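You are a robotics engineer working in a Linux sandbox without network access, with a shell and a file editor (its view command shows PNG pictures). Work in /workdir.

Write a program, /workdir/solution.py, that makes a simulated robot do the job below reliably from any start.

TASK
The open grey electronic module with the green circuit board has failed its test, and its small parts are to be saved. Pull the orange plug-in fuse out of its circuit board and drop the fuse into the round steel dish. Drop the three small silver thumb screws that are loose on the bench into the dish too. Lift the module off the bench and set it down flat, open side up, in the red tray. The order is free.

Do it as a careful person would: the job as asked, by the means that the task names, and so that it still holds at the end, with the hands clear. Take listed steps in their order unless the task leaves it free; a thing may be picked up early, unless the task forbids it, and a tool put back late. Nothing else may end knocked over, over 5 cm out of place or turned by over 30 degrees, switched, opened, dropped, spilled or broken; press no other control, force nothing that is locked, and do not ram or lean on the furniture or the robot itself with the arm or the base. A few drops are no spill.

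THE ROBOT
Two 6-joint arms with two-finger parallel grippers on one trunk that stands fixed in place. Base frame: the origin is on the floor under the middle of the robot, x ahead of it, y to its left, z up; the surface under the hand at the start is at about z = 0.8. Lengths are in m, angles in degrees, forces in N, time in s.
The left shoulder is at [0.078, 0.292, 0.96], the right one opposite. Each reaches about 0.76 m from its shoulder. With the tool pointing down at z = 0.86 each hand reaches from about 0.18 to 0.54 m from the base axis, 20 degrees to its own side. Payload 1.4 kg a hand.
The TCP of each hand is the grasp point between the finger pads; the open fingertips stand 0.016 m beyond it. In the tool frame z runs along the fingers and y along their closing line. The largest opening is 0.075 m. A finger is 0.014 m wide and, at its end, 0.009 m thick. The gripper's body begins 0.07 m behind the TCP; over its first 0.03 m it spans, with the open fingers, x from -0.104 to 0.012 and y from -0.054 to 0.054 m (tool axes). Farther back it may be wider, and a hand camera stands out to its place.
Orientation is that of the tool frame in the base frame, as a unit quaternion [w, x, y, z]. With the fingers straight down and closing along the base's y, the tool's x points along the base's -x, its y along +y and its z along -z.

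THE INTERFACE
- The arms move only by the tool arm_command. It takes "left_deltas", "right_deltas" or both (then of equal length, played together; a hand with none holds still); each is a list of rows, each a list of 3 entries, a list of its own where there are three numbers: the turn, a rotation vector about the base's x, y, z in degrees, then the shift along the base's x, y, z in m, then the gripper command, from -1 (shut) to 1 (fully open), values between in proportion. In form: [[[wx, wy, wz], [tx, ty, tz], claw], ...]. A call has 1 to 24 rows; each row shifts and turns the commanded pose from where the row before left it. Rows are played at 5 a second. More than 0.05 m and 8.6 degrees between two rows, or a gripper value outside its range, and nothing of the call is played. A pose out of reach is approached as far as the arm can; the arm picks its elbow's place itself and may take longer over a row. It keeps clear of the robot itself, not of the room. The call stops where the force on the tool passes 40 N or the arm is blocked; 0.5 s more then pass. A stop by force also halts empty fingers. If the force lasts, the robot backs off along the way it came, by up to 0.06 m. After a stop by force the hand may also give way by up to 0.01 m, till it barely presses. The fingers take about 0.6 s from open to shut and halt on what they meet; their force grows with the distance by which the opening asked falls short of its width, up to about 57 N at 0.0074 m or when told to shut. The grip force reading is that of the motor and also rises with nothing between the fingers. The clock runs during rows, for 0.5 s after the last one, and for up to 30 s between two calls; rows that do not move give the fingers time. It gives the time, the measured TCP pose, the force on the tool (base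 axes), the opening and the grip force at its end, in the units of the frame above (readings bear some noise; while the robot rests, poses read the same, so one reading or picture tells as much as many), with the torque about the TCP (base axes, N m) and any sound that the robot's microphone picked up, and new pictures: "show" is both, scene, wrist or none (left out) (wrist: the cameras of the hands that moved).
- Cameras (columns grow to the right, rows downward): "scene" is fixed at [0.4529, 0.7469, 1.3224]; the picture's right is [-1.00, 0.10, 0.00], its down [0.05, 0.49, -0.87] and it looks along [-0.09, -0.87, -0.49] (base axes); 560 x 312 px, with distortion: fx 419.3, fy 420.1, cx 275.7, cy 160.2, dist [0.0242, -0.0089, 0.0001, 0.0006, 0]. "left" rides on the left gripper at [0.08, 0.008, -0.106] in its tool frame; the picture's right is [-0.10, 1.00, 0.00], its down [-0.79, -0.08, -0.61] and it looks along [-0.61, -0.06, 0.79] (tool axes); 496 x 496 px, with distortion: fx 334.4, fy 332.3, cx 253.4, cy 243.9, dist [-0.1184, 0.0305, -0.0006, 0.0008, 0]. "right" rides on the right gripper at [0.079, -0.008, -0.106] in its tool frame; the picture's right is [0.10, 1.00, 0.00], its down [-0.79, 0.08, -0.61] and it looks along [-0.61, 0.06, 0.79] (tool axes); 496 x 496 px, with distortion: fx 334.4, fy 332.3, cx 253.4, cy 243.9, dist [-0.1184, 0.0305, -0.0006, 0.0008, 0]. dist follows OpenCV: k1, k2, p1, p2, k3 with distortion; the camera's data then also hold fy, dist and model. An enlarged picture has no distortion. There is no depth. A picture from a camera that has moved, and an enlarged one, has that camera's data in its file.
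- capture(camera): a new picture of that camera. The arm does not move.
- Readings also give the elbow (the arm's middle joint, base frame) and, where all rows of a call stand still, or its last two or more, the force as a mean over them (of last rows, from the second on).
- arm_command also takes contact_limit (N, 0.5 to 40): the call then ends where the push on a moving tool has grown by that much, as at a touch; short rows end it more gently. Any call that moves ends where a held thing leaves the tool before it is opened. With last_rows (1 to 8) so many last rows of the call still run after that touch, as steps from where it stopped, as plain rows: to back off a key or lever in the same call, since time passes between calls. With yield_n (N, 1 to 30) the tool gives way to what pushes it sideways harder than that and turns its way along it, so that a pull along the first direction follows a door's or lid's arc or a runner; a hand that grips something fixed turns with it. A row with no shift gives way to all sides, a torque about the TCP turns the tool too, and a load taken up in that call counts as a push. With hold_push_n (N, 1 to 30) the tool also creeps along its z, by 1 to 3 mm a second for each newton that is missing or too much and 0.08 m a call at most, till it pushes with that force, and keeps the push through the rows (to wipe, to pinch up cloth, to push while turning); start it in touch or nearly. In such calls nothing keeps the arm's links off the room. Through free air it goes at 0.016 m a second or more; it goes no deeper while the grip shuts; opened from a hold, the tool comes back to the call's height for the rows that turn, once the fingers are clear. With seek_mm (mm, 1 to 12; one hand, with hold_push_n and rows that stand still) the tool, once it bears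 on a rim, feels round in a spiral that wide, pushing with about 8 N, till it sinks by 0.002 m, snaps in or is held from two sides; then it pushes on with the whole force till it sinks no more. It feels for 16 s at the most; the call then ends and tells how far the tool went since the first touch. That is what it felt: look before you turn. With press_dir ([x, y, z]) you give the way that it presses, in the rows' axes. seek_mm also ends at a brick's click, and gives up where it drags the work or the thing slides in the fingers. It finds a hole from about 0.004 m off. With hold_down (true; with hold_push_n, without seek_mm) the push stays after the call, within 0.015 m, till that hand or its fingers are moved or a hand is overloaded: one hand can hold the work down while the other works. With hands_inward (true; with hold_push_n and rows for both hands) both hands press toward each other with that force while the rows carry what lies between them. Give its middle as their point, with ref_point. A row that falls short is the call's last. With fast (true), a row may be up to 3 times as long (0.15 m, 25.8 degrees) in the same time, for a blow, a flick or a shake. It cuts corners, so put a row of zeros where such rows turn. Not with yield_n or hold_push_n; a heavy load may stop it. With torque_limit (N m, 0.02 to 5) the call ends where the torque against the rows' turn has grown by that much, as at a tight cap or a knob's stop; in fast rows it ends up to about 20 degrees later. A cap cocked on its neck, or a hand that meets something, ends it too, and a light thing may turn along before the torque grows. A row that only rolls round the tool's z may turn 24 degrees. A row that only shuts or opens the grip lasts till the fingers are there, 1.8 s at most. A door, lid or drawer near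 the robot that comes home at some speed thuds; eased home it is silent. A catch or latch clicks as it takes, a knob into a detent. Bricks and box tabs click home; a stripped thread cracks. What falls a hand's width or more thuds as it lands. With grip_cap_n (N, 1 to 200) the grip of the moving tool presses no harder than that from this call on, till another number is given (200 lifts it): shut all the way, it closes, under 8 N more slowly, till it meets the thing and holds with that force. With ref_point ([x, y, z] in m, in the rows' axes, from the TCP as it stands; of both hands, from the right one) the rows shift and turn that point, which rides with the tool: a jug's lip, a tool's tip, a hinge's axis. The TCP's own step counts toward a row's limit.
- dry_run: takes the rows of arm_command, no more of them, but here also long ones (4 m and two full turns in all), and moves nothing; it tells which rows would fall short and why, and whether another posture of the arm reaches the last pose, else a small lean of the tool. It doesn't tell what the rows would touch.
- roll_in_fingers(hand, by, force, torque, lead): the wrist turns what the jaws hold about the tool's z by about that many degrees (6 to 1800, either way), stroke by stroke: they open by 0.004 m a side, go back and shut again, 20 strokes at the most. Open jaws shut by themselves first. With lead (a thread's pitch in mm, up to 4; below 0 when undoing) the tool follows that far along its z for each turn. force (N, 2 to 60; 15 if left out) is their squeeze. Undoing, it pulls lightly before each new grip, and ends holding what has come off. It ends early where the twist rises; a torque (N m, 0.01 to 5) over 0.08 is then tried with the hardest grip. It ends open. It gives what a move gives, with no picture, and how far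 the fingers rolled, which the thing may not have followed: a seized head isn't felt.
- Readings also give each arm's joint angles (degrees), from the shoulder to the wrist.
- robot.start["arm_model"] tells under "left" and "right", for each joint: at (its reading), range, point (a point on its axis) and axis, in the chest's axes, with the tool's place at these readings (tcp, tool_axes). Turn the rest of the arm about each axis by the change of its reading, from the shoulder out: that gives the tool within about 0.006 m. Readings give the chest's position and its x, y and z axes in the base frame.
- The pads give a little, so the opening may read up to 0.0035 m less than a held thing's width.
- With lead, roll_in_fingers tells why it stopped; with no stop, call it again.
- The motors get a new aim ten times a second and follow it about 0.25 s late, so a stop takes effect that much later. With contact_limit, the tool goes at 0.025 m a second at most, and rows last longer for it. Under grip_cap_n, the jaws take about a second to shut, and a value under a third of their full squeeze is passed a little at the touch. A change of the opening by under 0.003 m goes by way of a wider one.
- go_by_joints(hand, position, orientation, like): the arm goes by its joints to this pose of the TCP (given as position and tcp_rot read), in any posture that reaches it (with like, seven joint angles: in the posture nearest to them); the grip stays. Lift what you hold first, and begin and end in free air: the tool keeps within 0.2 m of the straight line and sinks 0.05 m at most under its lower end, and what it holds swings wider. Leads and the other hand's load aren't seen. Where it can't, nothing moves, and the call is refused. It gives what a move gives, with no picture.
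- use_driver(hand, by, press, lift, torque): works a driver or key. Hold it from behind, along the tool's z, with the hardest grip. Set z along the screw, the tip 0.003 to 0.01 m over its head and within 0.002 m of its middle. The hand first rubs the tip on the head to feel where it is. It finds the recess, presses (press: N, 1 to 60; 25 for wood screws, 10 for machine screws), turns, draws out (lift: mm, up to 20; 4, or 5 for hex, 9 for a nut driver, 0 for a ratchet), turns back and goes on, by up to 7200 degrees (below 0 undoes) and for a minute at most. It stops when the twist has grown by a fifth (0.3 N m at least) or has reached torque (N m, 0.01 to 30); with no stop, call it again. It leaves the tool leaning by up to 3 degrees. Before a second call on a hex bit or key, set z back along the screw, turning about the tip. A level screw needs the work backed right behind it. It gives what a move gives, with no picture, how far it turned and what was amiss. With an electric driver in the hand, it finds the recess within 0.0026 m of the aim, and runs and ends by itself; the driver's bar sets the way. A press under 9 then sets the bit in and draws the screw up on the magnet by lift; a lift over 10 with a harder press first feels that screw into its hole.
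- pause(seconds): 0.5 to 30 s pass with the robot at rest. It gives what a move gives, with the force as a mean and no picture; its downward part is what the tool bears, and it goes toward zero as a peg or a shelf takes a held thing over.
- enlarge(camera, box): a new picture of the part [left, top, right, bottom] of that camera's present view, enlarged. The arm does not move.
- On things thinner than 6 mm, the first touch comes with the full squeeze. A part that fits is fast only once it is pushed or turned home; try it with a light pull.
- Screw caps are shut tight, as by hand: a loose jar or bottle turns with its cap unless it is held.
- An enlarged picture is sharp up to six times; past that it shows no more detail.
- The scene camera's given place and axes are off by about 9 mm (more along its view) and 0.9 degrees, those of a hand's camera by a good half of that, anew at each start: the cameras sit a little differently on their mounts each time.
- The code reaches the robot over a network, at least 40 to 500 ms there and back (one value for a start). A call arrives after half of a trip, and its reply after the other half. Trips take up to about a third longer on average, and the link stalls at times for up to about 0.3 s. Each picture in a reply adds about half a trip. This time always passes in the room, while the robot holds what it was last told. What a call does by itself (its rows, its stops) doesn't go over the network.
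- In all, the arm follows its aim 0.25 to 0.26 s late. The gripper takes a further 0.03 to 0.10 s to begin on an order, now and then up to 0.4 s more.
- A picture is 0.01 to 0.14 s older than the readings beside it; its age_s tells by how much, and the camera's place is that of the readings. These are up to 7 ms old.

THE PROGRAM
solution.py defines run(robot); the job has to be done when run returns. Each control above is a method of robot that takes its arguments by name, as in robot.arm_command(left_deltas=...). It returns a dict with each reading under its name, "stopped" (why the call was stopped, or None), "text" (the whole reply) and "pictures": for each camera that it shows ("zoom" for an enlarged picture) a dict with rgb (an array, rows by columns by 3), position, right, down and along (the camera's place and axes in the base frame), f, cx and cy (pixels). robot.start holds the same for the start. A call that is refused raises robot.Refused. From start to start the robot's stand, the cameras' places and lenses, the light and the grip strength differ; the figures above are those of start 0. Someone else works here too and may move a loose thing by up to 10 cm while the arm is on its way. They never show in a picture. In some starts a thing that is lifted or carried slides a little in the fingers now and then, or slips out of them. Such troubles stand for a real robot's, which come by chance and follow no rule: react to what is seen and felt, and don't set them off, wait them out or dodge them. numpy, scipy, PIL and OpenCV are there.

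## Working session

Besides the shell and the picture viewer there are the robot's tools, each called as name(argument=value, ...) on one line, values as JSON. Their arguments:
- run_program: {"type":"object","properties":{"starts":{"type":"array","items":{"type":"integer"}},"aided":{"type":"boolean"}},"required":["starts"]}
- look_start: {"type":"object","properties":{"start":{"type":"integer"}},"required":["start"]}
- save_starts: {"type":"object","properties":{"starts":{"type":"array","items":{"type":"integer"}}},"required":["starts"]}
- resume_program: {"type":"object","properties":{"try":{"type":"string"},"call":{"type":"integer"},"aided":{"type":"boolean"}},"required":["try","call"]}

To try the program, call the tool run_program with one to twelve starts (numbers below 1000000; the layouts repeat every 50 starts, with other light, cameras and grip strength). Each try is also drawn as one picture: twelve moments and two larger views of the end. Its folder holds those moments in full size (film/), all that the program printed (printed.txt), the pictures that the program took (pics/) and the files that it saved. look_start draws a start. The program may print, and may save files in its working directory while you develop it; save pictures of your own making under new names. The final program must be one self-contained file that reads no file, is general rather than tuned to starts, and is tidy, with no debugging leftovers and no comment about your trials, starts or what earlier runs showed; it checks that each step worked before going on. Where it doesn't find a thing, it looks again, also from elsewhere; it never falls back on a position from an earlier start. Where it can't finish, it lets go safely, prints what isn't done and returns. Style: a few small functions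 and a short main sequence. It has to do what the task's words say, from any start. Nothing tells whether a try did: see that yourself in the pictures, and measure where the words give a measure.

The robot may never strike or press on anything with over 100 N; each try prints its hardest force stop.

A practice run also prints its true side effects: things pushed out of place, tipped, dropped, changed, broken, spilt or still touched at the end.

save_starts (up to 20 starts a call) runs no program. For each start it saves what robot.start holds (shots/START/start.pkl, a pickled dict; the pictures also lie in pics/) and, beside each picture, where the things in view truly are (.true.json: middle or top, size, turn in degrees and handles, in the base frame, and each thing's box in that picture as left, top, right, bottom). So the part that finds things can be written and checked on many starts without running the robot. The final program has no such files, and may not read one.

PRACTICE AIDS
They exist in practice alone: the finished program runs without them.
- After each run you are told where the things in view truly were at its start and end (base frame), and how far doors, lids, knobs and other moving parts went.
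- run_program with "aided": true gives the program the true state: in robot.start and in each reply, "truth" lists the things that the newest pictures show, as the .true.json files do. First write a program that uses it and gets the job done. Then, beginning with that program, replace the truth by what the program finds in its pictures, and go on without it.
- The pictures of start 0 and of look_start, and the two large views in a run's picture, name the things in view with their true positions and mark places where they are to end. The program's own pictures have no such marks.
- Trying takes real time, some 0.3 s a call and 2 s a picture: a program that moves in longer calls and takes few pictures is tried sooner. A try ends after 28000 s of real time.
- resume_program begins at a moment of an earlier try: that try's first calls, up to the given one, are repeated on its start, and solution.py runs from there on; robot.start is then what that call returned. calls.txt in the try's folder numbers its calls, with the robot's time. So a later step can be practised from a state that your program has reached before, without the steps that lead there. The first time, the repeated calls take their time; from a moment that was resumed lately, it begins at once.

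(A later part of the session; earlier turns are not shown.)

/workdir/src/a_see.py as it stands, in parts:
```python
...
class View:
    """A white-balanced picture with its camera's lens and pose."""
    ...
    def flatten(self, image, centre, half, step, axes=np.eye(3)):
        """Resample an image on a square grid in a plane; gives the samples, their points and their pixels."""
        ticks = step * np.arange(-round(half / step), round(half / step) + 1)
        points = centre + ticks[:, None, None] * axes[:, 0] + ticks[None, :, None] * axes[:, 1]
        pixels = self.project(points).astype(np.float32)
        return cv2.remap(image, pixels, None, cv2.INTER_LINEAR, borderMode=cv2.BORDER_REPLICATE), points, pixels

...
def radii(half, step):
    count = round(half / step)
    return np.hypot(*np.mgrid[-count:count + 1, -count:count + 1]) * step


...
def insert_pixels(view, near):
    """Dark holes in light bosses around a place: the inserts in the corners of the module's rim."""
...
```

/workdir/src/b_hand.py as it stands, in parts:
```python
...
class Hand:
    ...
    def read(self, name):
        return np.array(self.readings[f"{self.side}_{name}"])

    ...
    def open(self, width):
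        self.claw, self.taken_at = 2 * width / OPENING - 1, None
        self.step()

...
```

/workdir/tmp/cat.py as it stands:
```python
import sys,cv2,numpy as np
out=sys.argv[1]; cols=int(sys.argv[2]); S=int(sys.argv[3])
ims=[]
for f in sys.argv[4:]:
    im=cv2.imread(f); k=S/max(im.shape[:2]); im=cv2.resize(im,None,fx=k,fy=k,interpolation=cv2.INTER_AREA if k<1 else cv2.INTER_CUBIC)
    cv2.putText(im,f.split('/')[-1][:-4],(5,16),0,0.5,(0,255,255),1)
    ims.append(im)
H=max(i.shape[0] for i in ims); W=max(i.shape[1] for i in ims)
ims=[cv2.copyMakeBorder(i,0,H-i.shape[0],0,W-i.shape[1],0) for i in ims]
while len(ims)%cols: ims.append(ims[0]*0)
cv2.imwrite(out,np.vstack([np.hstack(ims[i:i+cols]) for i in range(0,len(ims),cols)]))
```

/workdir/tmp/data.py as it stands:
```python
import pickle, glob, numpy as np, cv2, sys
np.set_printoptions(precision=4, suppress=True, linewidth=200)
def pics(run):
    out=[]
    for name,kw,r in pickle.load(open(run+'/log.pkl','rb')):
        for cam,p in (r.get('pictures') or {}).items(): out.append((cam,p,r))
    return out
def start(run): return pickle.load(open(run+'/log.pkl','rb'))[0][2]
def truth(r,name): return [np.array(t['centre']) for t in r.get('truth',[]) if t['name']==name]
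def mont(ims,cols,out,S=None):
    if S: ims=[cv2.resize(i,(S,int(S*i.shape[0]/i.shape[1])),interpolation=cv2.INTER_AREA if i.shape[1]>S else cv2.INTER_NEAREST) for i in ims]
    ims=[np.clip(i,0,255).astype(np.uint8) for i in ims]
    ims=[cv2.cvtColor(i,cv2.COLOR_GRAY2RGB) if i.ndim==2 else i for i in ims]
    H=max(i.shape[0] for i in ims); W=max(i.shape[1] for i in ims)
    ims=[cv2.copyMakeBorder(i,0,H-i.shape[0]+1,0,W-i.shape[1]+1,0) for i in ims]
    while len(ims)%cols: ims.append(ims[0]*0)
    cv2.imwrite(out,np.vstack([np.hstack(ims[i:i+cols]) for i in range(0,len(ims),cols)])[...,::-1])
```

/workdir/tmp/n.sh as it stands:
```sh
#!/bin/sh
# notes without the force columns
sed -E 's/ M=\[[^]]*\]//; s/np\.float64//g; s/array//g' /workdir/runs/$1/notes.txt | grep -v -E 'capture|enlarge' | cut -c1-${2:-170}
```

run_program(starts=[3,0], aided=true)

```text
start 3: the program ran to its end; ended at 43 s after 32 calls; force stops 1, the hardest at 40 N; side effects: none; picture: runs/011_start3/film.png
truly, at the start (base frame, m): electronic module middle [0.488, 0.17, 0.83], turned -90.0 degrees; plug-in fuse middle [0.496, 0.13, 0.828], turned -90.0 degrees; steel parts dish middle [0.48, -0.04, 0.821], turned -90.0 degrees; lid thumb screw middle [0.43, -0.17, 0.813], turned -90.0 degrees; lid thumb screw middle [0.51, -0.18, 0.813], turned -90.0 degrees; lid thumb screw middle [0.59, -0.16, 0.813], turned -90.0 degrees; reject tray middle [0.73, 0.07, 0.82], turned -90.0 degrees; left bench drawer middle [0.47, -0.15, 0.675], slid to 0.0 (shut 0.0, open 0.36)
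truly, at the end (base frame, m): electronic module middle [0.488, 0.17, 0.83], turned -90.0 degrees; plug-in fuse middle [0.496, 0.13, 0.828], turned -90.0 degrees; steel parts dish middle [0.48, -0.04, 0.821], turned -90.0 degrees; lid thumb screw middle [0.43, -0.17, 0.813], turned -90.0 degrees; lid thumb screw middle [0.51, -0.18, 0.813], turned -90.0 degrees; lid thumb screw middle [0.59, -0.16, 0.813], turned -90.0 degrees; reject tray middle [0.73, 0.07, 0.82], turned -90.0 degrees
truly, parts that move: left bench drawer slides from 0 (shut) to 360 (open) mm: 0 at the start, 0 to 0 on the way, 0 at the end
save_fuse: the right hand did not get to its place
CRASH Setback('the left arm was stopped: stopped in row 5 (left hand): the force on the tool passed its limit at 40 N (the readings are from after the stop) (hand on the other arm); the commanded pose is no

start 0: the program ran to its end; ended at 181 s after 137 calls; force stops 0; side effects: none; picture: runs/011_start0/film.png
truly, at the start (base frame, m): electronic module middle [0.388, 0.22, 0.83], turned -90.0 degrees; plug-in fuse middle [0.396, 0.18, 0.828], turned -90.0 degrees; steel parts dish middle [0.38, 0.01, 0.821], turned -90.0 degrees; lid thumb screw middle [0.33, -0.12, 0.813], turned -90.0 degrees; lid thumb screw middle [0.41, -0.13, 0.813], turned -90.0 degrees; lid thumb screw middle [0.49, -0.11, 0.813], turned -90.0 degrees; reject tray middle [0.63, 0.12, 0.82], turned -90.0 degrees; left bench drawer middle [0.37, -0.1, 0.675], slid to 0.0 (shut 0.0, open 0.36); red nest clamp middle [0.61, -0.529, 1.022], turned to 95.0 degrees (shut -2.0, open 95.0); record card middle [0.53, -0.66, 0.8], turned -87.0 degrees; bench scale tare button middle [0.772, -0.411,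 0.819], slid to -0.0 (shut 0.0, open 0.002); ink pad middle [0.81, -0.165, 0.808], turned -90.0 degrees; rubber stamp middle [0.68, -0.63, 0.839], turned -90.0 degrees
truly, at the end (base frame, m): electronic module middle [0.388, 0.22, 0.83], turned -90.0 degrees; plug-in fuse middle [0.396, 0.18, 0.828], turned -90.0 degrees; steel parts dish middle [0.38, 0.01, 0.821], turned -90.0 degrees; lid thumb screw middle [0.357, -0.031, 0.82], turned -43.0 degrees; lid thumb screw middle [0.381, 0.004, 0.82], turned -49.0 degrees; lid thumb screw middle [0.384, 0.029, 0.82], turned -23.0 degrees; reject tray middle [0.63, 0.12, 0.82], turned -90.0 degrees; red nest clamp middle [0.61, -0.529, 1.022], turned to 95.0 degrees (shut -2.0, open 95.0)
truly, parts that move: left bench drawer slides from 0 (shut) to 360 (open) mm: 0 at the start, 0 to 0 on the way, 0 at the end; red nest clamp turns from -2 (shut) to 95 (open) degrees: 95 at the start, 95 to 95 on the way, 95 at the end; bench scale tare button slides from 0 (shut) to 2 (open) mm: -0 at the start, -0 to -0 on the way, -0 at the end
save_fuse: the module is not to be seen
not done: save_fuse
stow_module: the tray is not to be seen
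not done: stow_module
save_screws: the screw is no longer in its place
not done: save_screws
```

```bash
cd /workdir && sh tmp/n.sh 011_start3 330 | sed -n '/== save_fuse/,$p' | head -30; echo; sh tmp/n.sh 011_start0 170 | sed -n '/== save_fuse/,/== save_screws/p'
```

```text
== save_fuse
  #24 t=31 L d=[1.0, 4.0, -2.0] p=[411.7, 160.8, 1042.4] rv=[-0.9, -20.3, 1.0] F=[4.2, -2.1, 2.4] op=75.2 gf=0 
   search left module [0.5071 0.1662 0.8561] [0.4992 0.1825 0.825 ]
   module left [0.5071 0.1709 0.8595] [-0.0886 -0.1666  0.6345]
  #27 t=36 R d=[96.0, 392.0, 61.0] p=[374.4, 42.5, 1063.4] rv=[11.5, -28.2, 45.0] F=[-4.2, -4.5, -4.7] op=74.9 gf=0 
   search right module [0.5071 0.1709 0.8595] [0.5049 0.1686 0.825 ]
   module right [0.5106 0.1699 0.8596] [-0.0023 -0.1307 -0.5246]
  #30 t=40 R d=[102.0, 42.0, -127.0] p=[395.2, 141.5, 1018.3] rv=[54.2, -5.7, -4.8] F=[-22.5, -3.5, 9.9] op=74.9 gf=0 
  #31 t=42 R d=[0.0, 0.0, 0.0] p=[395.3, 141.5, 1018.2] rv=[54.2, -5.7, -4.8] F=[-22.6, -2.8, 11.8] op=74.9 gf=1 
SETBACK the right hand did not get to its place
  #32 t=43 L d=[-212.0, 157.0, -48.0] p=[462.8, 223.9, 1039.5] rv=[-2.1, -39.6, 12.9] F=[-3.5, 1.2, -2.7] op=75.2 gf=0 {'stopped in row 5 (left hand)': 'the force on the tool passed its limit at 40 N (the readings are from after the stop) (hand on the other arm); the commanded pose is now the measured one', 'stopped': 'stopped i
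on.py", line 392, in move
    self.step(pos - self.pose.pos, turn_between(self.pose.axes, axes), pace)
    ~~~~~~~~~^^^^^^^^^^^^^^^^^^^^^^^^^^^^^^^^^^^^^^^^^^^^^^^^^^^^^^^^^^^^^^^
  File "solution.py", line 387, in step
    require(not reply["stopped"], f"the {self.side} arm was stopped: {reply['stopped']}")
    ~~~~~~~^^^^^^^^^^^^^^^^^^^^^^^^^^^^^^^^^^^^^^^^^^^^^^^^^^^^^^^^^^^^^^^^^^^^^^^^^^^^^^
  File "solution.py", line 309, in require
    raise Setback(trouble)
<run_path>.Setback: the left arm was stopped: stopped in row 5 (left hand): the force on the tool passed its limit at 40 N (the readings are from after the stop) (hand on the other arm); the commanded pose is now the measured one


== save_fuse
  #24 t=32 L d=[-5.0, -4.0, -5.0] p=[334.1, 217.3, 1026.6] rv=[0.5, -11.3, 0.0] F=[-1.7, 0.7, -0.2] op=74.9 gf=0 
   search left module [0.3956 0.2227 0.8497] [0.3963 0.2318 0.825 ]
   module left [0.4059 0.2212 0.8602] [-0.1406 -0.0084 -0.6112]
  #27 t=38 R d=[29.0, 432.0, 67.0] p=[309.9, 81.8, 1070.2] rv=[15.6, -30.1, 55.0] F=[-3.1, -5.6, -5.2] op=75.2 gf=0 
   search right module [0.4059 0.2212 0.8602] [0.3939 0.2468 0.825 ]
   module right [0.4048 0.2311 0.8593] [-0.0839  0.1855 -0.922 ]
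  #30 t=43 R d=[60.0, 64.0, -126.0] p=[368.5, 150.5, 947.1] rv=[40.1, -13.9, -29.5] F=[0.4, -0.8, 2.2] op=75.2 gf=0 
   track 2 10.6 [0.41   0.2337 0.8652] [-2.2 -2.5 -2.4]
  #32 t=45 R d=[0.0, 0.0, 0.0] p=[369.4, 150.2, 946.4] rv=[40.2, -14.0, -29.7] F=[-1.4, -1.0, 0.5] op=0.0 gf=38 
  #33 t=46 R d=[3.0, -0.0, -39.0] p=[370.1, 149.5, 903.7] rv=[36.3, -13.0, -29.8] F=[-0.8, -1.3, 0.3] op=0.0 gf=38 
   track 1 0.2 [0.4065 0.2312 0.8649] [-2.1 -2.5 -2.5]
SETBACK the module is not to be seen
  #35 t=49 L d=[-56.0, 128.0, -29.0] p=[277.5, 345.6, 997.6] rv=[0.2, -11.3, -0.2] F=[1.7, -0.8, 2.3] op=74.9 gf=0 
  #36 t=50 R d=[0.0, 0.0, 15.0] p=[369.1, 148.2, 906.9] rv=[35.3, -12.6, -29.7] F=[-1.0, -0.9, -1.9] op=0.0 gf=39 
  #37 t=54 R d=[-89.0, -493.0, 96.0] p=[284.5, -342.3, 1006.9] rv=[-2.0, -14.4, 0.6] F=[0.2, 0.3, -1.3] op=0.0 gf=38 
== stow_module
  #38 t=58 R d=[167.0, 285.0, 73.0] p=[452.2, -62.2, 1085.2] rv=[9.5, -38.1, 29.3] F=[-3.5, -2.1, -3.5] op=0.0 gf=38 
   search right tray [0.68 0.07 0.84] None
  #40 t=60 R d=[-51.0, 76.0, -2.0] p=[399.5, 13.8, 1081.3] rv=[13.5, -37.7, 40.5] F=[-3.3, -3.7, -3.1] op=0.0 gf=39 
   search right tray [0.62 0.2  0.84] None
  #42 t=62 R d=[69.0, -143.0, -11.0] p=[469.7, -127.6, 1073.2] rv=[5.5, -33.8, 21.9] F=[-4.0, -2.1, -2.5] op=0.0 gf=39 
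   search right tray [ 0.66 -0.06  0.84] None
  #44 t=64 R d=[-70.0, 93.0, -7.0] p=[402.3, -32.5, 1061.1] rv=[8.8, -30.4, 36.5] F=[1.4, 0.9, 0.5] op=0.0 gf=39 
   search right tray [0.55 0.07 0.84] [0.6404 0.1244 0.803 ]
  #46 t=66 R d=[25.0, 10.0, 18.0] p=[422.3, -20.9, 1083.4] rv=[11.0, -36.7, 35.3] F=[-4.5, -3.1, -5.1] op=0.0 gf=39 
   search right tray [0.6404 0.1244 0.84  ] None
SETBACK the tray is not to be seen
  #48 t=68 L d=[3.0, -1.0, -4.0] p=[280.8, 344.8, 994.7] rv=[-1.1, -12.2, -0.5] F=[1.0, 0.2, 0.7] op=74.9 gf=0 
  #49 t=71 R d=[-142.0, -324.0, -80.0] p=[285.3, -346.6, 1003.0] rv=[-1.7, -18.2, 0.0] F=[2.0, -0.1, 1.7] op=0.0 gf=38 
== save_screws
```

```bash
cd /workdir && P=runs/011_start0/pics; ls $P | grep png | tr '\n' ' ' | cut -c1-600; python tmp/cat.py tmp/a.png 3 496 $(ls $P/*.png | sed -n '19,24p')
```

```text
000_left.png 000_right.png 000_scene.png 005_right.png 007_right.png 009_right.png 012_right.png 013_zoom.png 015_right.png 016_zoom.png 020_left.png 023_left.png 024_zoom.png 026_left.png 027_zoom.png 030_left.png 031_zoom.png 034_right.png 035_zoom.png 037_right.png 041_right.png 048_right.png 050_right.png 052_right.png 055_right.png 057_right.png 062_right.png 065_right.png 068_right.png 069_zoom.png 073_right.png 074_zoom.png 077_right.png 080_right.png 085_right.png 093_right.png 096_right.png 099_right.png 100_zoom.png 104_right.png 105_zoom.png 107_right.png 109_right.png 114_right.png
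```

View /workdir/tmp/a.png

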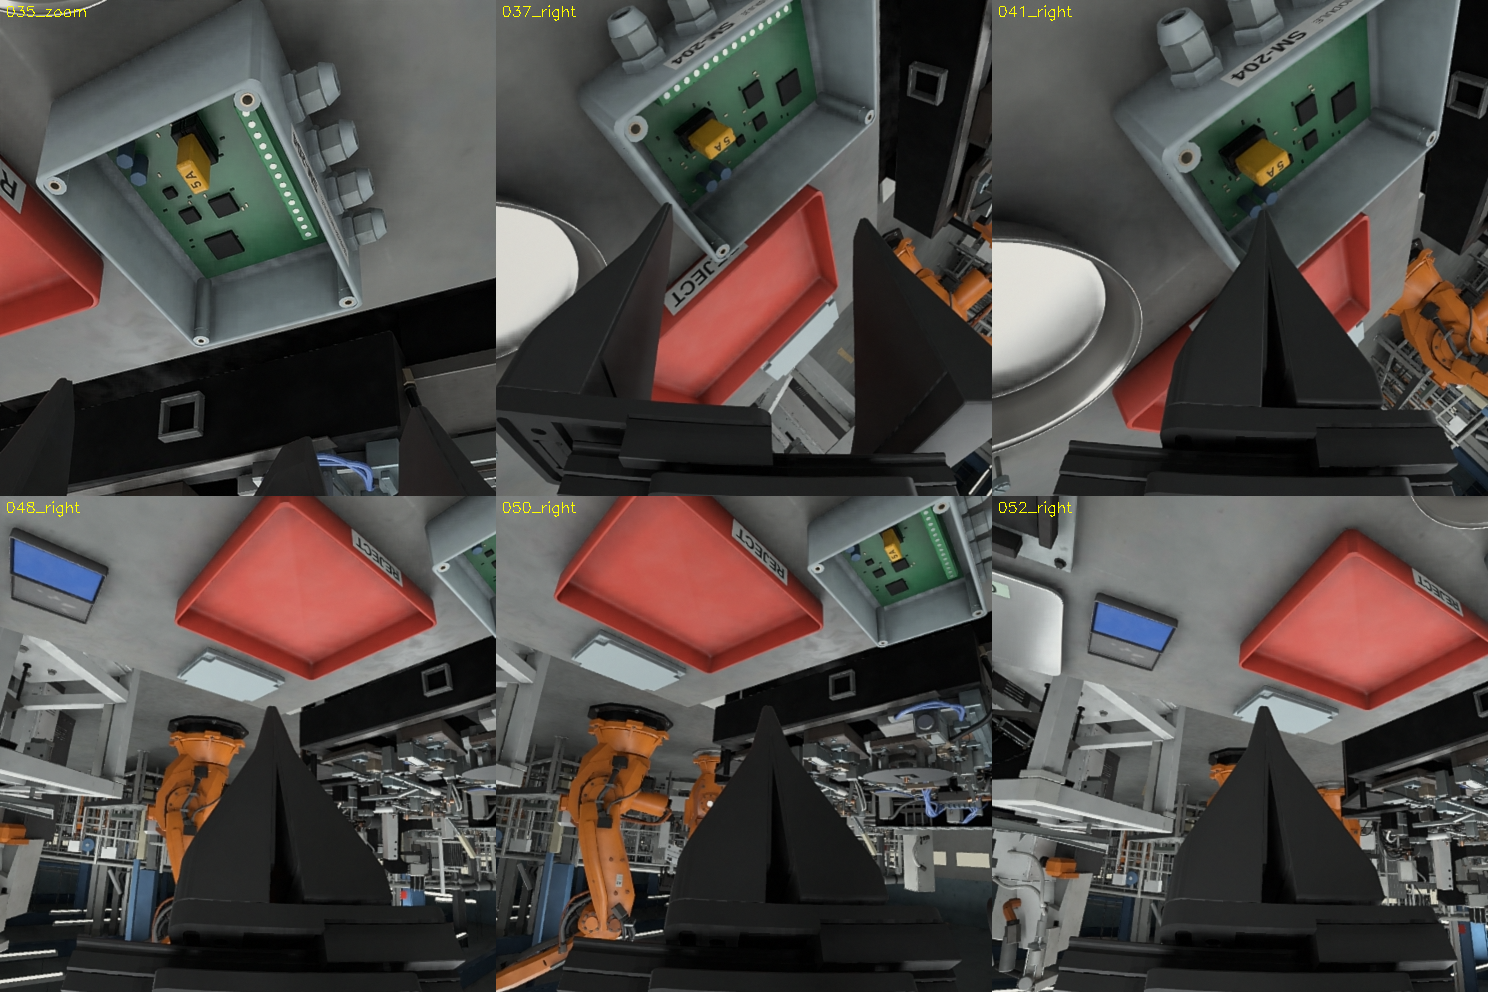

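```bash
cd /workdir && cat > tmp/t6.py <<'EOF'
import sys; sys.path.insert(0,'tmp')
from data import *
def note(*a): print(*a)
exec(open('src/a_see.py').read())
P=[(c,p,r) for c,p,r in pics('runs/011_start0')]
ims=[]
for i in (19,20):
    c,p,r=P[i]; v=View(p)
    near=np.array([0.405,0.231,0.86])
    for z in (0.85,0.86,0.87,0.88):
        near[2]=z; print(i,c,z,insert_pixels(v,near).round(0).tolist())
    near[2]=0.86
    step = 0.0005
    flat, _, pixels = v.flatten(v.grey, near, 0.16, step)
    radius = radii(0.004, step)
    pattern = cv2.GaussianBlur(np.clip((radius - 0.0016) / 0.0008, 0, 1).astype(np.float32), (0, 0), 1.0)
    score = np.pad(cv2.matchTemplate(flat, pattern, cv2.TM_CCOEFF_NORMED), len(pattern) // 2)
    ring = (radius > 0.003) & (radius < 0.0042)
    boss = cv2.filter2D(flat, -1, ring / ring.sum())
    g=(score == maximum_filter(score, 15)) & (score > 0.5)&(boss>70)
    for px,s,b,h in zip(pixels[g],score[g],boss[g],cv2.blur(flat,(3,3))[g]): print('   ',px.round(0),round(s,2),round(b),round(h/b,2))
    ims.append(flat)
mont(ims,2,'tmp/a.png')
EOF
python tmp/t6.py
```

```text
19 right 0.85 [[226.0, 251.0], [139.0, 128.0], [373.0, 117.0], [224.0, 264.0], [204.0, 283.0], [201.0, 279.0], [222.0, 147.0]]
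19 right 0.86 [[226.0, 251.0], [139.0, 129.0], [373.0, 117.0], [224.0, 264.0], [204.0, 283.0], [222.0, 147.0]]
19 right 0.87 [[226.0, 251.0], [139.0, 129.0], [373.0, 117.0], [224.0, 264.0], [204.0, 283.0], [222.0, 147.0], [215.0, 272.0]]
19 right 0.88 [[227.0, 251.0], [140.0, 128.0], [373.0, 117.0], [224.0, 264.0], [204.0, 282.0], [215.0, 272.0]]
    [ 281. -250.] 0.54 131 0.87
    [267. -96.] 0.53 122 0.8
    [267. -80.] 0.53 121 0.8
    [267. -54.] 0.53 121 0.81
    [267. -31.] 0.53 120 0.81
    [144.  71.] 0.54 91 0.83
    [159.  65.] 0.55 96 0.85
    [267. -12.] 0.53 120 0.81
    [182.  61.] 0.53 117 0.59
    [216.  36.] 0.61 110 0.46
    [224.  30.] 0.5 108 0.7
    [267.  -2.] 0.58 124 0.78
    [281.  -3.] 0.53 128 0.89
    [245.  25.] 0.51 139 0.82
    [161. 103.] 0.51 89 0.43
    [139. 129.] 0.89 138 0.32
    [257.  54.] 0.56 92 0.99
    [275.  71.] 0.52 89 0.98
    [222. 147.] 0.71 127 0.67
    [230. 140.] 0.6 126 0.92
    [369.  34.] 0.53 109 0.99
    [294. 133.] 0.61 71 0.93
    [300. 127.] 0.53 71 0.95
    [289. 153.] 0.53 78 0.98
    [219. 249.] 0.53 87 0.26
    [177. 294.] 0.68 101 0.22
    [190. 282.] 0.54 85 0.37
    [197. 275.] 0.68 94 0.35
    [185. 287.] 0.67 98 0.29
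    [202. 270.] 0.64 83 0.28
    [270. 204.] 0.61 74 0.98
    [208. 266.] 0.51 76 0.32
    [212. 262.] 0.64 83 0.3
    [305. 171.] 0.54 90 0.99
    [310. 167.] 0.54 91 0.99
    [226. 251.] 0.94 141 0.13
    [290. 188.] 0.5 85 0.99
    [180. 298.] 0.56 94 0.23
    [195. 283.] 0.54 87 0.24
    [201. 279.] 0.7 103 0.35
    [205. 274.] 0.59 77 0.25
    [211. 270.] 0.52 80 0.24
    [311. 172.] 0.53 92 0.97
    [184. 301.] 0.61 81 0.24
    [191. 293.] 0.65 98 0.29
    [180. 305.] 0.54 107 0.4
    [197. 288.] 0.55 92 0.32
    [364. 122.] 0.51 73 0.82
    [209. 278.] 0.65 90 0.26
    [204. 283.] 0.74 106 0.33
    [214. 272.] 0.69 90 0.23
    [224. 264.] 0.75 98 0.28
    [229. 260.] 0.58 98 0.51
    [237. 253.] 0.63 103 0.58
    [241. 249.] 0.64 102 0.6
    [373. 117.] 0.87 146 0.31
    [376. 120.] 0.6 143 0.78
    [319. 190.] 0.53 78 0.6
    [349. 162.] 0.67 110 0.97
    [192. 321.] 0.61 122 0.99
    [342. 170.] 0.75 109 0.98
    [364. 147.] 0.51 114 0.99
    [358. 159.] 0.66 112 0.98
    [268. 251.] 0.55 122 0.99
    [362. 155.] 0.57 112 0.99
    [194. 328.] 0.54 125 0.99
    [363. 159.] 0.54 112 0.99
    [370. 152.] 0.7 114 0.99
    [239. 288.] 0.55 126 0.99
    [280. 247.] 0.56 121 0.99
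    [250. 279.] 0.63 125 0.99
    [270. 259.] 0.55 123 0.99
    [205. 326.] 0.54 126 0.99
    [360. 167.] 0.66 112 0.98
    [258. 273.] 0.52 124 0.99
    [241. 292.] 0.55 127 0.99
    [369. 160.] 0.64 113 0.99
20 right 0.85 [[194.0, 158.0], [439.0, 139.0]]
20 right 0.86 [[194.0, 158.0], [439.0, 139.0], [442.0, 141.0]]
20 right 0.87 [[193.0, 157.0], [439.0, 139.0], [441.0, 141.0]]
20 right 0.88 [[194.0, 158.0], [439.0, 139.0]]
    [ 375. -400.] 0.55 134 0.86
    [ 375. -325.] 0.56 133 0.87
    [ 357. -307.] 0.55 124 0.79
    [ 375. -263.] 0.56 132 0.88
    [ 356. -227.] 0.57 122 0.8
    [ 375. -214.] 0.55 131 0.89
    [ 356. -164.] 0.56 121 0.81
    [ 375. -160.] 0.53 129 0.9
    [266.  41.] 0.51 90 0.8
    [219.  79.] 0.57 97 0.83
    [336.  -6.] 0.56 83 0.84
    [280.  36.] 0.52 105 0.77
    [248.  76.] 0.58 126 0.65
    [287.  47.] 0.64 118 0.45
    [297.  40.] 0.57 117 0.6
    [356.  -2.] 0.59 124 0.79
    [328.  20.] 0.54 133 0.76
    [310.  35.] 0.52 126 0.53
    [328.  33.] 0.56 138 0.81
    [337.  26.] 0.54 137 0.82
    [346.  20.] 0.56 139 0.81
    [357.  12.] 0.53 139 0.83
    [364.   7.] 0.54 138 0.82
    [194. 158.] 0.84 128 0.35
    [433.  -3.] 0.59 96 0.98
    [333.  86.] 0.61 84 0.98
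    [388.  50.] 0.53 78 0.91
    [444.   5.] 0.58 102 0.98
    [389.  60.] 0.54 77 0.93
    [279. 172.] 0.64 129 0.71
    [287. 164.] 0.57 129 0.89
    [298. 155.] 0.53 81 0.16
    [188. 253.] 0.5 77 0.96
    [189. 289.] 0.51 89 0.99
    [159. 322.] 0.81 84 0.89
    [339. 161.] 0.52 72 0.97
    [202. 285.] 0.57 85 0.94
    [322. 194.] 0.56 73 0.98
    [343. 177.] 0.63 81 0.96
    [329. 190.] 0.52 74 0.97
    [309. 210.] 0.59 70 0.98
    [298. 244.] 0.6 76 0.98
    [307. 239.] 0.61 76 0.98
    [302. 253.] 0.55 76 0.99
    [383. 183.] 0.63 99 0.98
    [440. 129.] 0.51 79 0.72
    [370. 199.] 0.52 98 0.97
    [431. 144.] 0.5 77 0.85
    [439. 139.] 0.81 136 0.41
    [442. 141.] 0.75 140 0.78
    [371. 215.] 0.53 87 0.55
    [345. 244.] 0.51 102 0.95
    [417. 177.] 0.74 118 0.98
    [405. 193.] 0.64 116 0.99
    [382. 217.] 0.72 120 0.97
```

View /workdir/tmp/a.png

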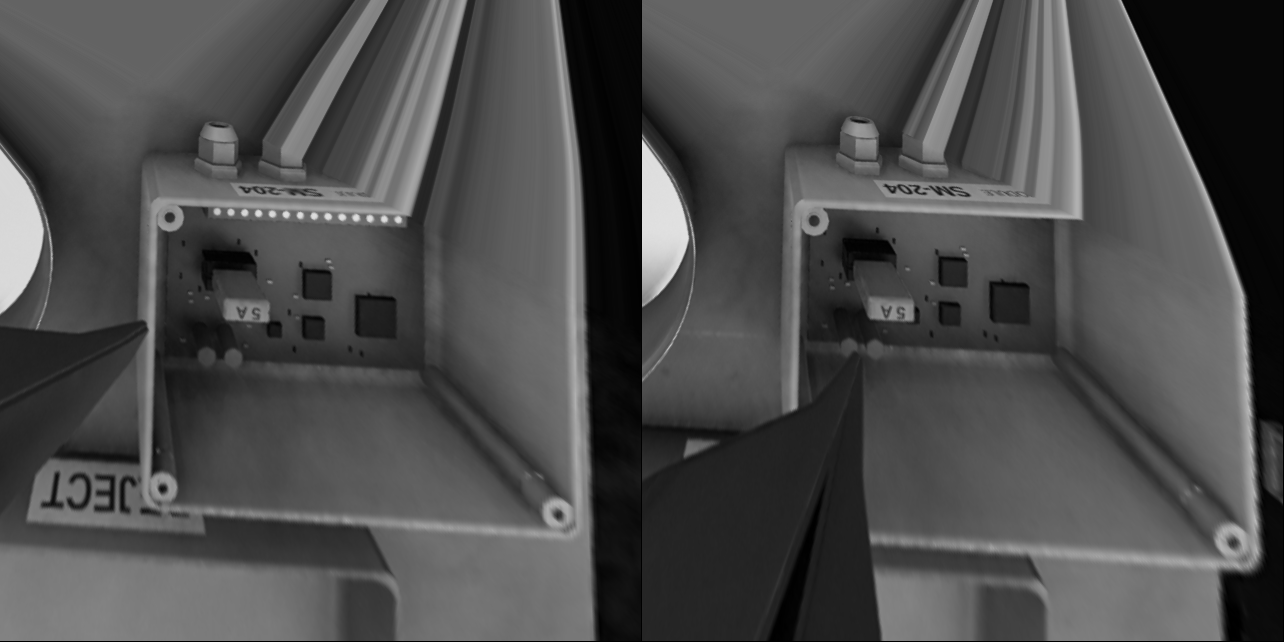

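```bash
cd /workdir && sh tmp/n.sh 011_start0 150 | sed -n '/== save_screws/,$p' | grep -v -E '^  #.*op=(32|36|74|75)'; P=runs/011_start0/pics; python tmp/cat.py tmp/a.png 4 372 $(ls $P/*.png | sed -n '28,35p') $(ls $P/*.png | tail -4)
```

```text
== save_screws
  #50 t=74 R d=[8.0, 306.0, 43.0] p=[293.7, -41.9, 1043.8] rv=[9.4, -21.5, 46.5] F=[-2.2, -2.1, -2.6] op=0.0 gf=39 
   search right dish [0.3668 0.0266 0.842 ] [0.3812 0.0125 0.842 ]
  #52 t=77 R d=[32.0, -112.0, -4.0] p=[326.1, -149.0, 1040.4] rv=[4.1, -18.8, 28.0] F=[3.9, 2.6, 2.1] op=0.0 gf=38 
   loose [([ 0.3333, -0.1209,  0.8225]), ([ 0.4125, -0.1324,  0.8225]), ([ 0.4917, -0.1145,  0.8225])]
  #54 t=78 R d=[0.0, 0.0, 0.0] p=[326.0, -149.4, 1040.4] rv=[4.1, -18.8, 28.0] F=[3.1, 2.0, 1.9] op=31.9 gf=0 
  #55 t=80 R d=[4.0, 26.0, -121.0] p=[328.5, -125.4, 925.8] rv=[3.3, -15.6, 32.9] F=[-0.1, -1.0, 1.2] op=31.9 gf=0 
   screw [ 0.3329 -0.115   0.8208] w 11.88 len 0.0127
  #58 t=83 R d=[1.0, 8.0, -64.0] p=[330.8, -117.7, 859.3] rv=[3.3, -14.9, 33.7] F=[0.5, -0.3, 2.4] op=31.9 gf=0 
  #59 t=84 R d=[-1.0, 1.0, 3.0] p=[329.2, -117.3, 859.5] rv=[3.3, -14.7, 33.8] F=[0.9, 0.3, 1.1] op=31.9 gf=0 
   screw [ 0.3332 -0.1119  0.8202] w 11.76 len 0.015
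  #62 t=86 R d=[1.0, 3.0, -33.0] p=[331.5, -113.0, 829.1] rv=[3.4, -14.8, 33.8] F=[0.4, -0.1, 1.9] op=31.9 gf=0 
  #63 t=87 R d=[-1.0, -1.0, -2.0] p=[331.0, -113.7, 827.5] rv=[3.4, -14.8, 33.8] F=[0.7, -0.6, 2.2] op=31.9 gf=0 
   off [-1.9513  0.2529  4.5985]
  #65 t=89 R d=[0.0, 0.0, 0.0] p=[330.8, -113.5, 827.5] rv=[3.3, -14.8, 33.9] F=[-0.1, -0.3, 1.2] op=10.8 gf=57 
  #67 t=91 R d=[0.0, 0.0, 91.0] p=[323.6, -116.7, 908.1] rv=[2.9, -13.2, 34.0] F=[0.2, -0.7, -3.0] op=10.8 gf=58 
  #68 t=92 R d=[7.0, 3.0, 10.0] p=[331.5, -112.0, 919.2] rv=[3.4, -14.9, 33.7] F=[-0.5, -0.1, -2.0] op=10.8 gf=57 
  #69 t=95 R d=[28.0, 104.0, 6.0] p=[363.7, -10.9, 931.6] rv=[7.1, -21.3, 43.5] F=[-3.1, -3.5, -2.0] op=10.8 gf=56 
   dish [0.3812 0.0125 0.842 ] [0.3807 0.0154 0.842 ] ((0.5077582450758882), (0.069285))
  #71 t=97 R d=[17.0, 26.0, -13.0] p=[380.5, 16.8, 918.7] rv=[7.6, -20.7, 44.3] F=[-4.5, -4.4, 0.0] op=10.8 gf=56 
  #72 t=98 R d=[0.0, -1.0, -69.0] p=[382.8, 18.7, 853.8] rv=[7.4, -20.8, 44.2] F=[0.8, -0.8, 1.2] op=10.8 gf=57 
  #73 t=100 R d=[0.0, 0.0, 0.0] p=[381.9, 18.2, 852.1] rv=[7.4, -20.6, 44.3] F=[-0.5, 0.1, 1.4] op=35.5 gf=0 
  #74 t=101 R d=[0.0, 0.0, 66.0] p=[377.9, 13.1, 903.8] rv=[6.7, -19.0, 44.4] F=[-0.3, 0.5, -1.0] op=35.5 gf=0 
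  #75 t=103 R d=[4.0, 5.0, 14.0] p=[382.1, 18.3, 918.9] rv=[7.3, -20.3, 44.4] F=[0.2, -1.0, -1.7] op=35.5 gf=0 
  #76 t=105 R d=[-78.0, -68.0, 127.0] p=[306.2, -44.1, 1048.8] rv=[8.3, -21.8, 44.5] F=[-0.1, 0.0, -1.8] op=35.5 gf=0 
   search right dish [0.3807 0.0154 0.842 ] [0.3832 0.011  0.842 ]
  #78 t=107 R d=[21.0, -111.0, -9.0] p=[330.4, -154.1, 1044.9] rv=[3.8, -20.6, 26.8] F=[3.4, 1.5, 2.2] op=35.5 gf=0 
   loose [([ 0.4129, -0.1325,  0.8225]), ([ 0.492 , -0.1147,  0.8225])]
  #80 t=109 R d=[0.0, 0.0, 0.0] p=[330.3, -154.2, 1044.9] rv=[3.8, -20.6, 26.8] F=[3.6, 2.4, 2.1] op=31.5 gf=0 
  #81 t=111 R d=[79.0, 20.0, -126.0] p=[404.7, -134.0, 921.3] rv=[1.9, -14.8, 25.6] F=[-4.1, -1.3, -0.2] op=31.5 gf=0 
   screw [ 0.4141 -0.1269  0.8198] w 11.81 len 0.0127
  #84 t=113 R d=[6.0, 6.0, -60.0] p=[413.9, -128.3, 865.0] rv=[2.3, -15.8, 25.6] F=[-0.5, 1.0, 1.5] op=31.5 gf=0 
  #85 t=114 R d=[-3.0, -0.0, -4.0] p=[411.5, -129.0, 861.1] rv=[2.7, -15.2, 25.8] F=[-0.1, -0.3, 0.8] op=31.5 gf=0 
   screw [ 0.4145 -0.1243  0.8192] w 11.66 len 0.0151
  #88 t=116 R d=[-0.0, 3.0, -35.0] p=[411.3, -126.7, 826.8] rv=[2.8, -14.8, 25.8] F=[-0.5, -0.4, 2.0] op=31.5 gf=0 
   off [-2.8766  0.7502  5.0892]
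  #90 t=118 R d=[0.0, 0.0, 0.0] p=[410.9, -126.7, 825.9] rv=[2.8, -14.8, 26.0] F=[0.6, 0.3, 1.4] op=10.7 gf=57 
  #92 t=120 R d=[0.0, 0.0, 92.0] p=[408.0, -129.1, 906.1] rv=[2.3, -13.1, 25.9] F=[1.5, -1.0, -1.9] op=10.7 gf=57 
  #93 t=122 R d=[3.0, 2.0, 12.0] p=[410.1, -127.9, 918.9] rv=[2.8, -14.9, 26.0] F=[0.6, 0.1, -2.2] op=10.7 gf=57 
  #94 t=124 R d=[-49.0, 118.0, 6.0] p=[361.5, -9.7, 933.2] rv=[7.8, -21.1, 43.3] F=[-2.6, -3.0, -2.2] op=10.7 gf=57 
   dish [0.3832 0.011  0.842 ] [0.3847 0.0143 0.842 ] ((0.49898108342842684), (0.07152))
  #96 t=126 R d=[23.0, 24.0, -15.0] p=[387.8, 16.2, 920.7] rv=[7.4, -20.8, 43.8] F=[-4.0, -3.7, -2.8] op=10.7 gf=57 
  #97 t=128 R d=[-3.0, -2.0, -71.0] p=[386.0, 16.9, 854.1] rv=[7.3, -20.6, 43.9] F=[0.8, -0.2, 1.5] op=10.7 gf=57 
  #98 t=129 R d=[0.0, 0.0, 0.0] p=[385.7, 17.0, 853.9] rv=[7.1, -20.7, 44.0] F=[-0.3, -1.1, 2.1] op=35.5 gf=0 
  #99 t=131 R d=[0.0, 0.0, 64.0] p=[383.9, 12.9, 904.7] rv=[6.5, -19.1, 44.0] F=[-0.6, -0.1, -1.7] op=35.5 gf=0 
  #100 t=132 R d=[2.0, 4.0, 13.0] p=[385.5, 16.0, 917.5] rv=[7.0, -20.6, 44.1] F=[0.3, -0.8, -1.4] op=35.5 gf=0 
  #101 t=134 R d=[-78.0, -66.0, 129.0] p=[308.7, -46.5, 1049.4] rv=[8.3, -22.3, 43.9] F=[0.5, -2.0, -1.4] op=35.5 gf=0 
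   search right dish [0.3847 0.0143 0.842 ] [0.3842 0.0137 0.842 ]
  #103 t=137 R d=[19.0, -107.0, -9.0] p=[328.9, -154.7, 1043.6] rv=[3.6, -20.0, 27.3] F=[2.5, 2.3, 2.9] op=35.5 gf=0 
   loose [([ 0.4919, -0.1146,  0.8225])]
  #105 t=138 R d=[0.0, 0.0, 0.0] p=[328.4, -155.0, 1043.9] rv=[3.6, -20.1, 27.7] F=[2.9, 2.5, 2.4] op=31.5 gf=0 
  #106 t=141 R d=[160.0, 39.0, -125.0] p=[485.1, -113.6, 920.5] rv=[2.3, -16.6, 23.5] F=[-6.1, -2.0, -2.0] op=31.5 gf=0 
   screw [ 0.4928 -0.1071  0.8217] w 11.94 len 0.013
  #109 t=143 R d=[4.0, 5.0, -57.0] p=[491.8, -109.5, 869.2] rv=[2.3, -16.8, 23.6] F=[0.5, -0.7, 1.8] op=31.5 gf=0 
  #110 t=144 R d=[-2.0, 1.0, -6.0] p=[488.7, -109.8, 861.8] rv=[2.2, -15.6, 23.4] F=[-3.9, -1.3, -0.3] op=31.5 gf=0 
   screw [ 0.4935 -0.1034  0.8203] w 11.77 len 0.0151
  #113 t=146 R d=[1.0, 5.0, -35.0] p=[491.4, -104.4, 826.5] rv=[2.2, -15.6, 23.4] F=[0.6, -0.2, 2.0] op=31.5 gf=0 
   off [-1.6642  0.0984  3.4131]
  #115 t=148 R d=[0.0, 0.0, 0.0] p=[490.6, -104.4, 825.5] rv=[2.4, -15.5, 23.4] F=[-1.7, -0.9, 1.0] op=10.5 gf=57 
  #117 t=150 R d=[0.0, 0.0, 93.0] p=[486.6, -105.9, 903.5] rv=[2.1, -13.8, 23.5] F=[0.7, 0.4, -2.1] op=10.5 gf=57 
  #118 t=151 R d=[4.0, 1.0, 15.0] p=[491.2, -103.4, 918.7] rv=[2.4, -15.5, 23.3] F=[0.1, 0.2, -1.2] op=10.5 gf=57 
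  #119 t=154 R d=[-129.0, 96.0, 6.0] p=[364.0, -8.3, 930.0] rv=[7.4, -20.8, 43.6] F=[3.4, 2.4, 0.6] op=10.5 gf=57 
   dish [0.3842 0.0137 0.842 ] [0.3856 0.0194 0.842 ] ((0.4851581950003026), (0.07599))
  #121 t=156 R d=[22.0, 28.0, -12.0] p=[385.7, 20.4, 924.8] rv=[7.8, -21.4, 44.2] F=[-3.7, -3.0, -1.5] op=10.5 gf=58 
  #122 t=158 R d=[-0.0, -1.0, -75.0] p=[386.8, 22.0, 851.9] rv=[7.2, -20.6, 43.8] F=[-1.0, -1.3, 3.0] op=10.5 gf=57 
   search right dish [0.3856 0.0194 0.842 ] [0.383  0.0117 0.842 ]
   loose [([0.3238, 0.1638, 0.8225])]
SETBACK the screw is no longer in its place
```

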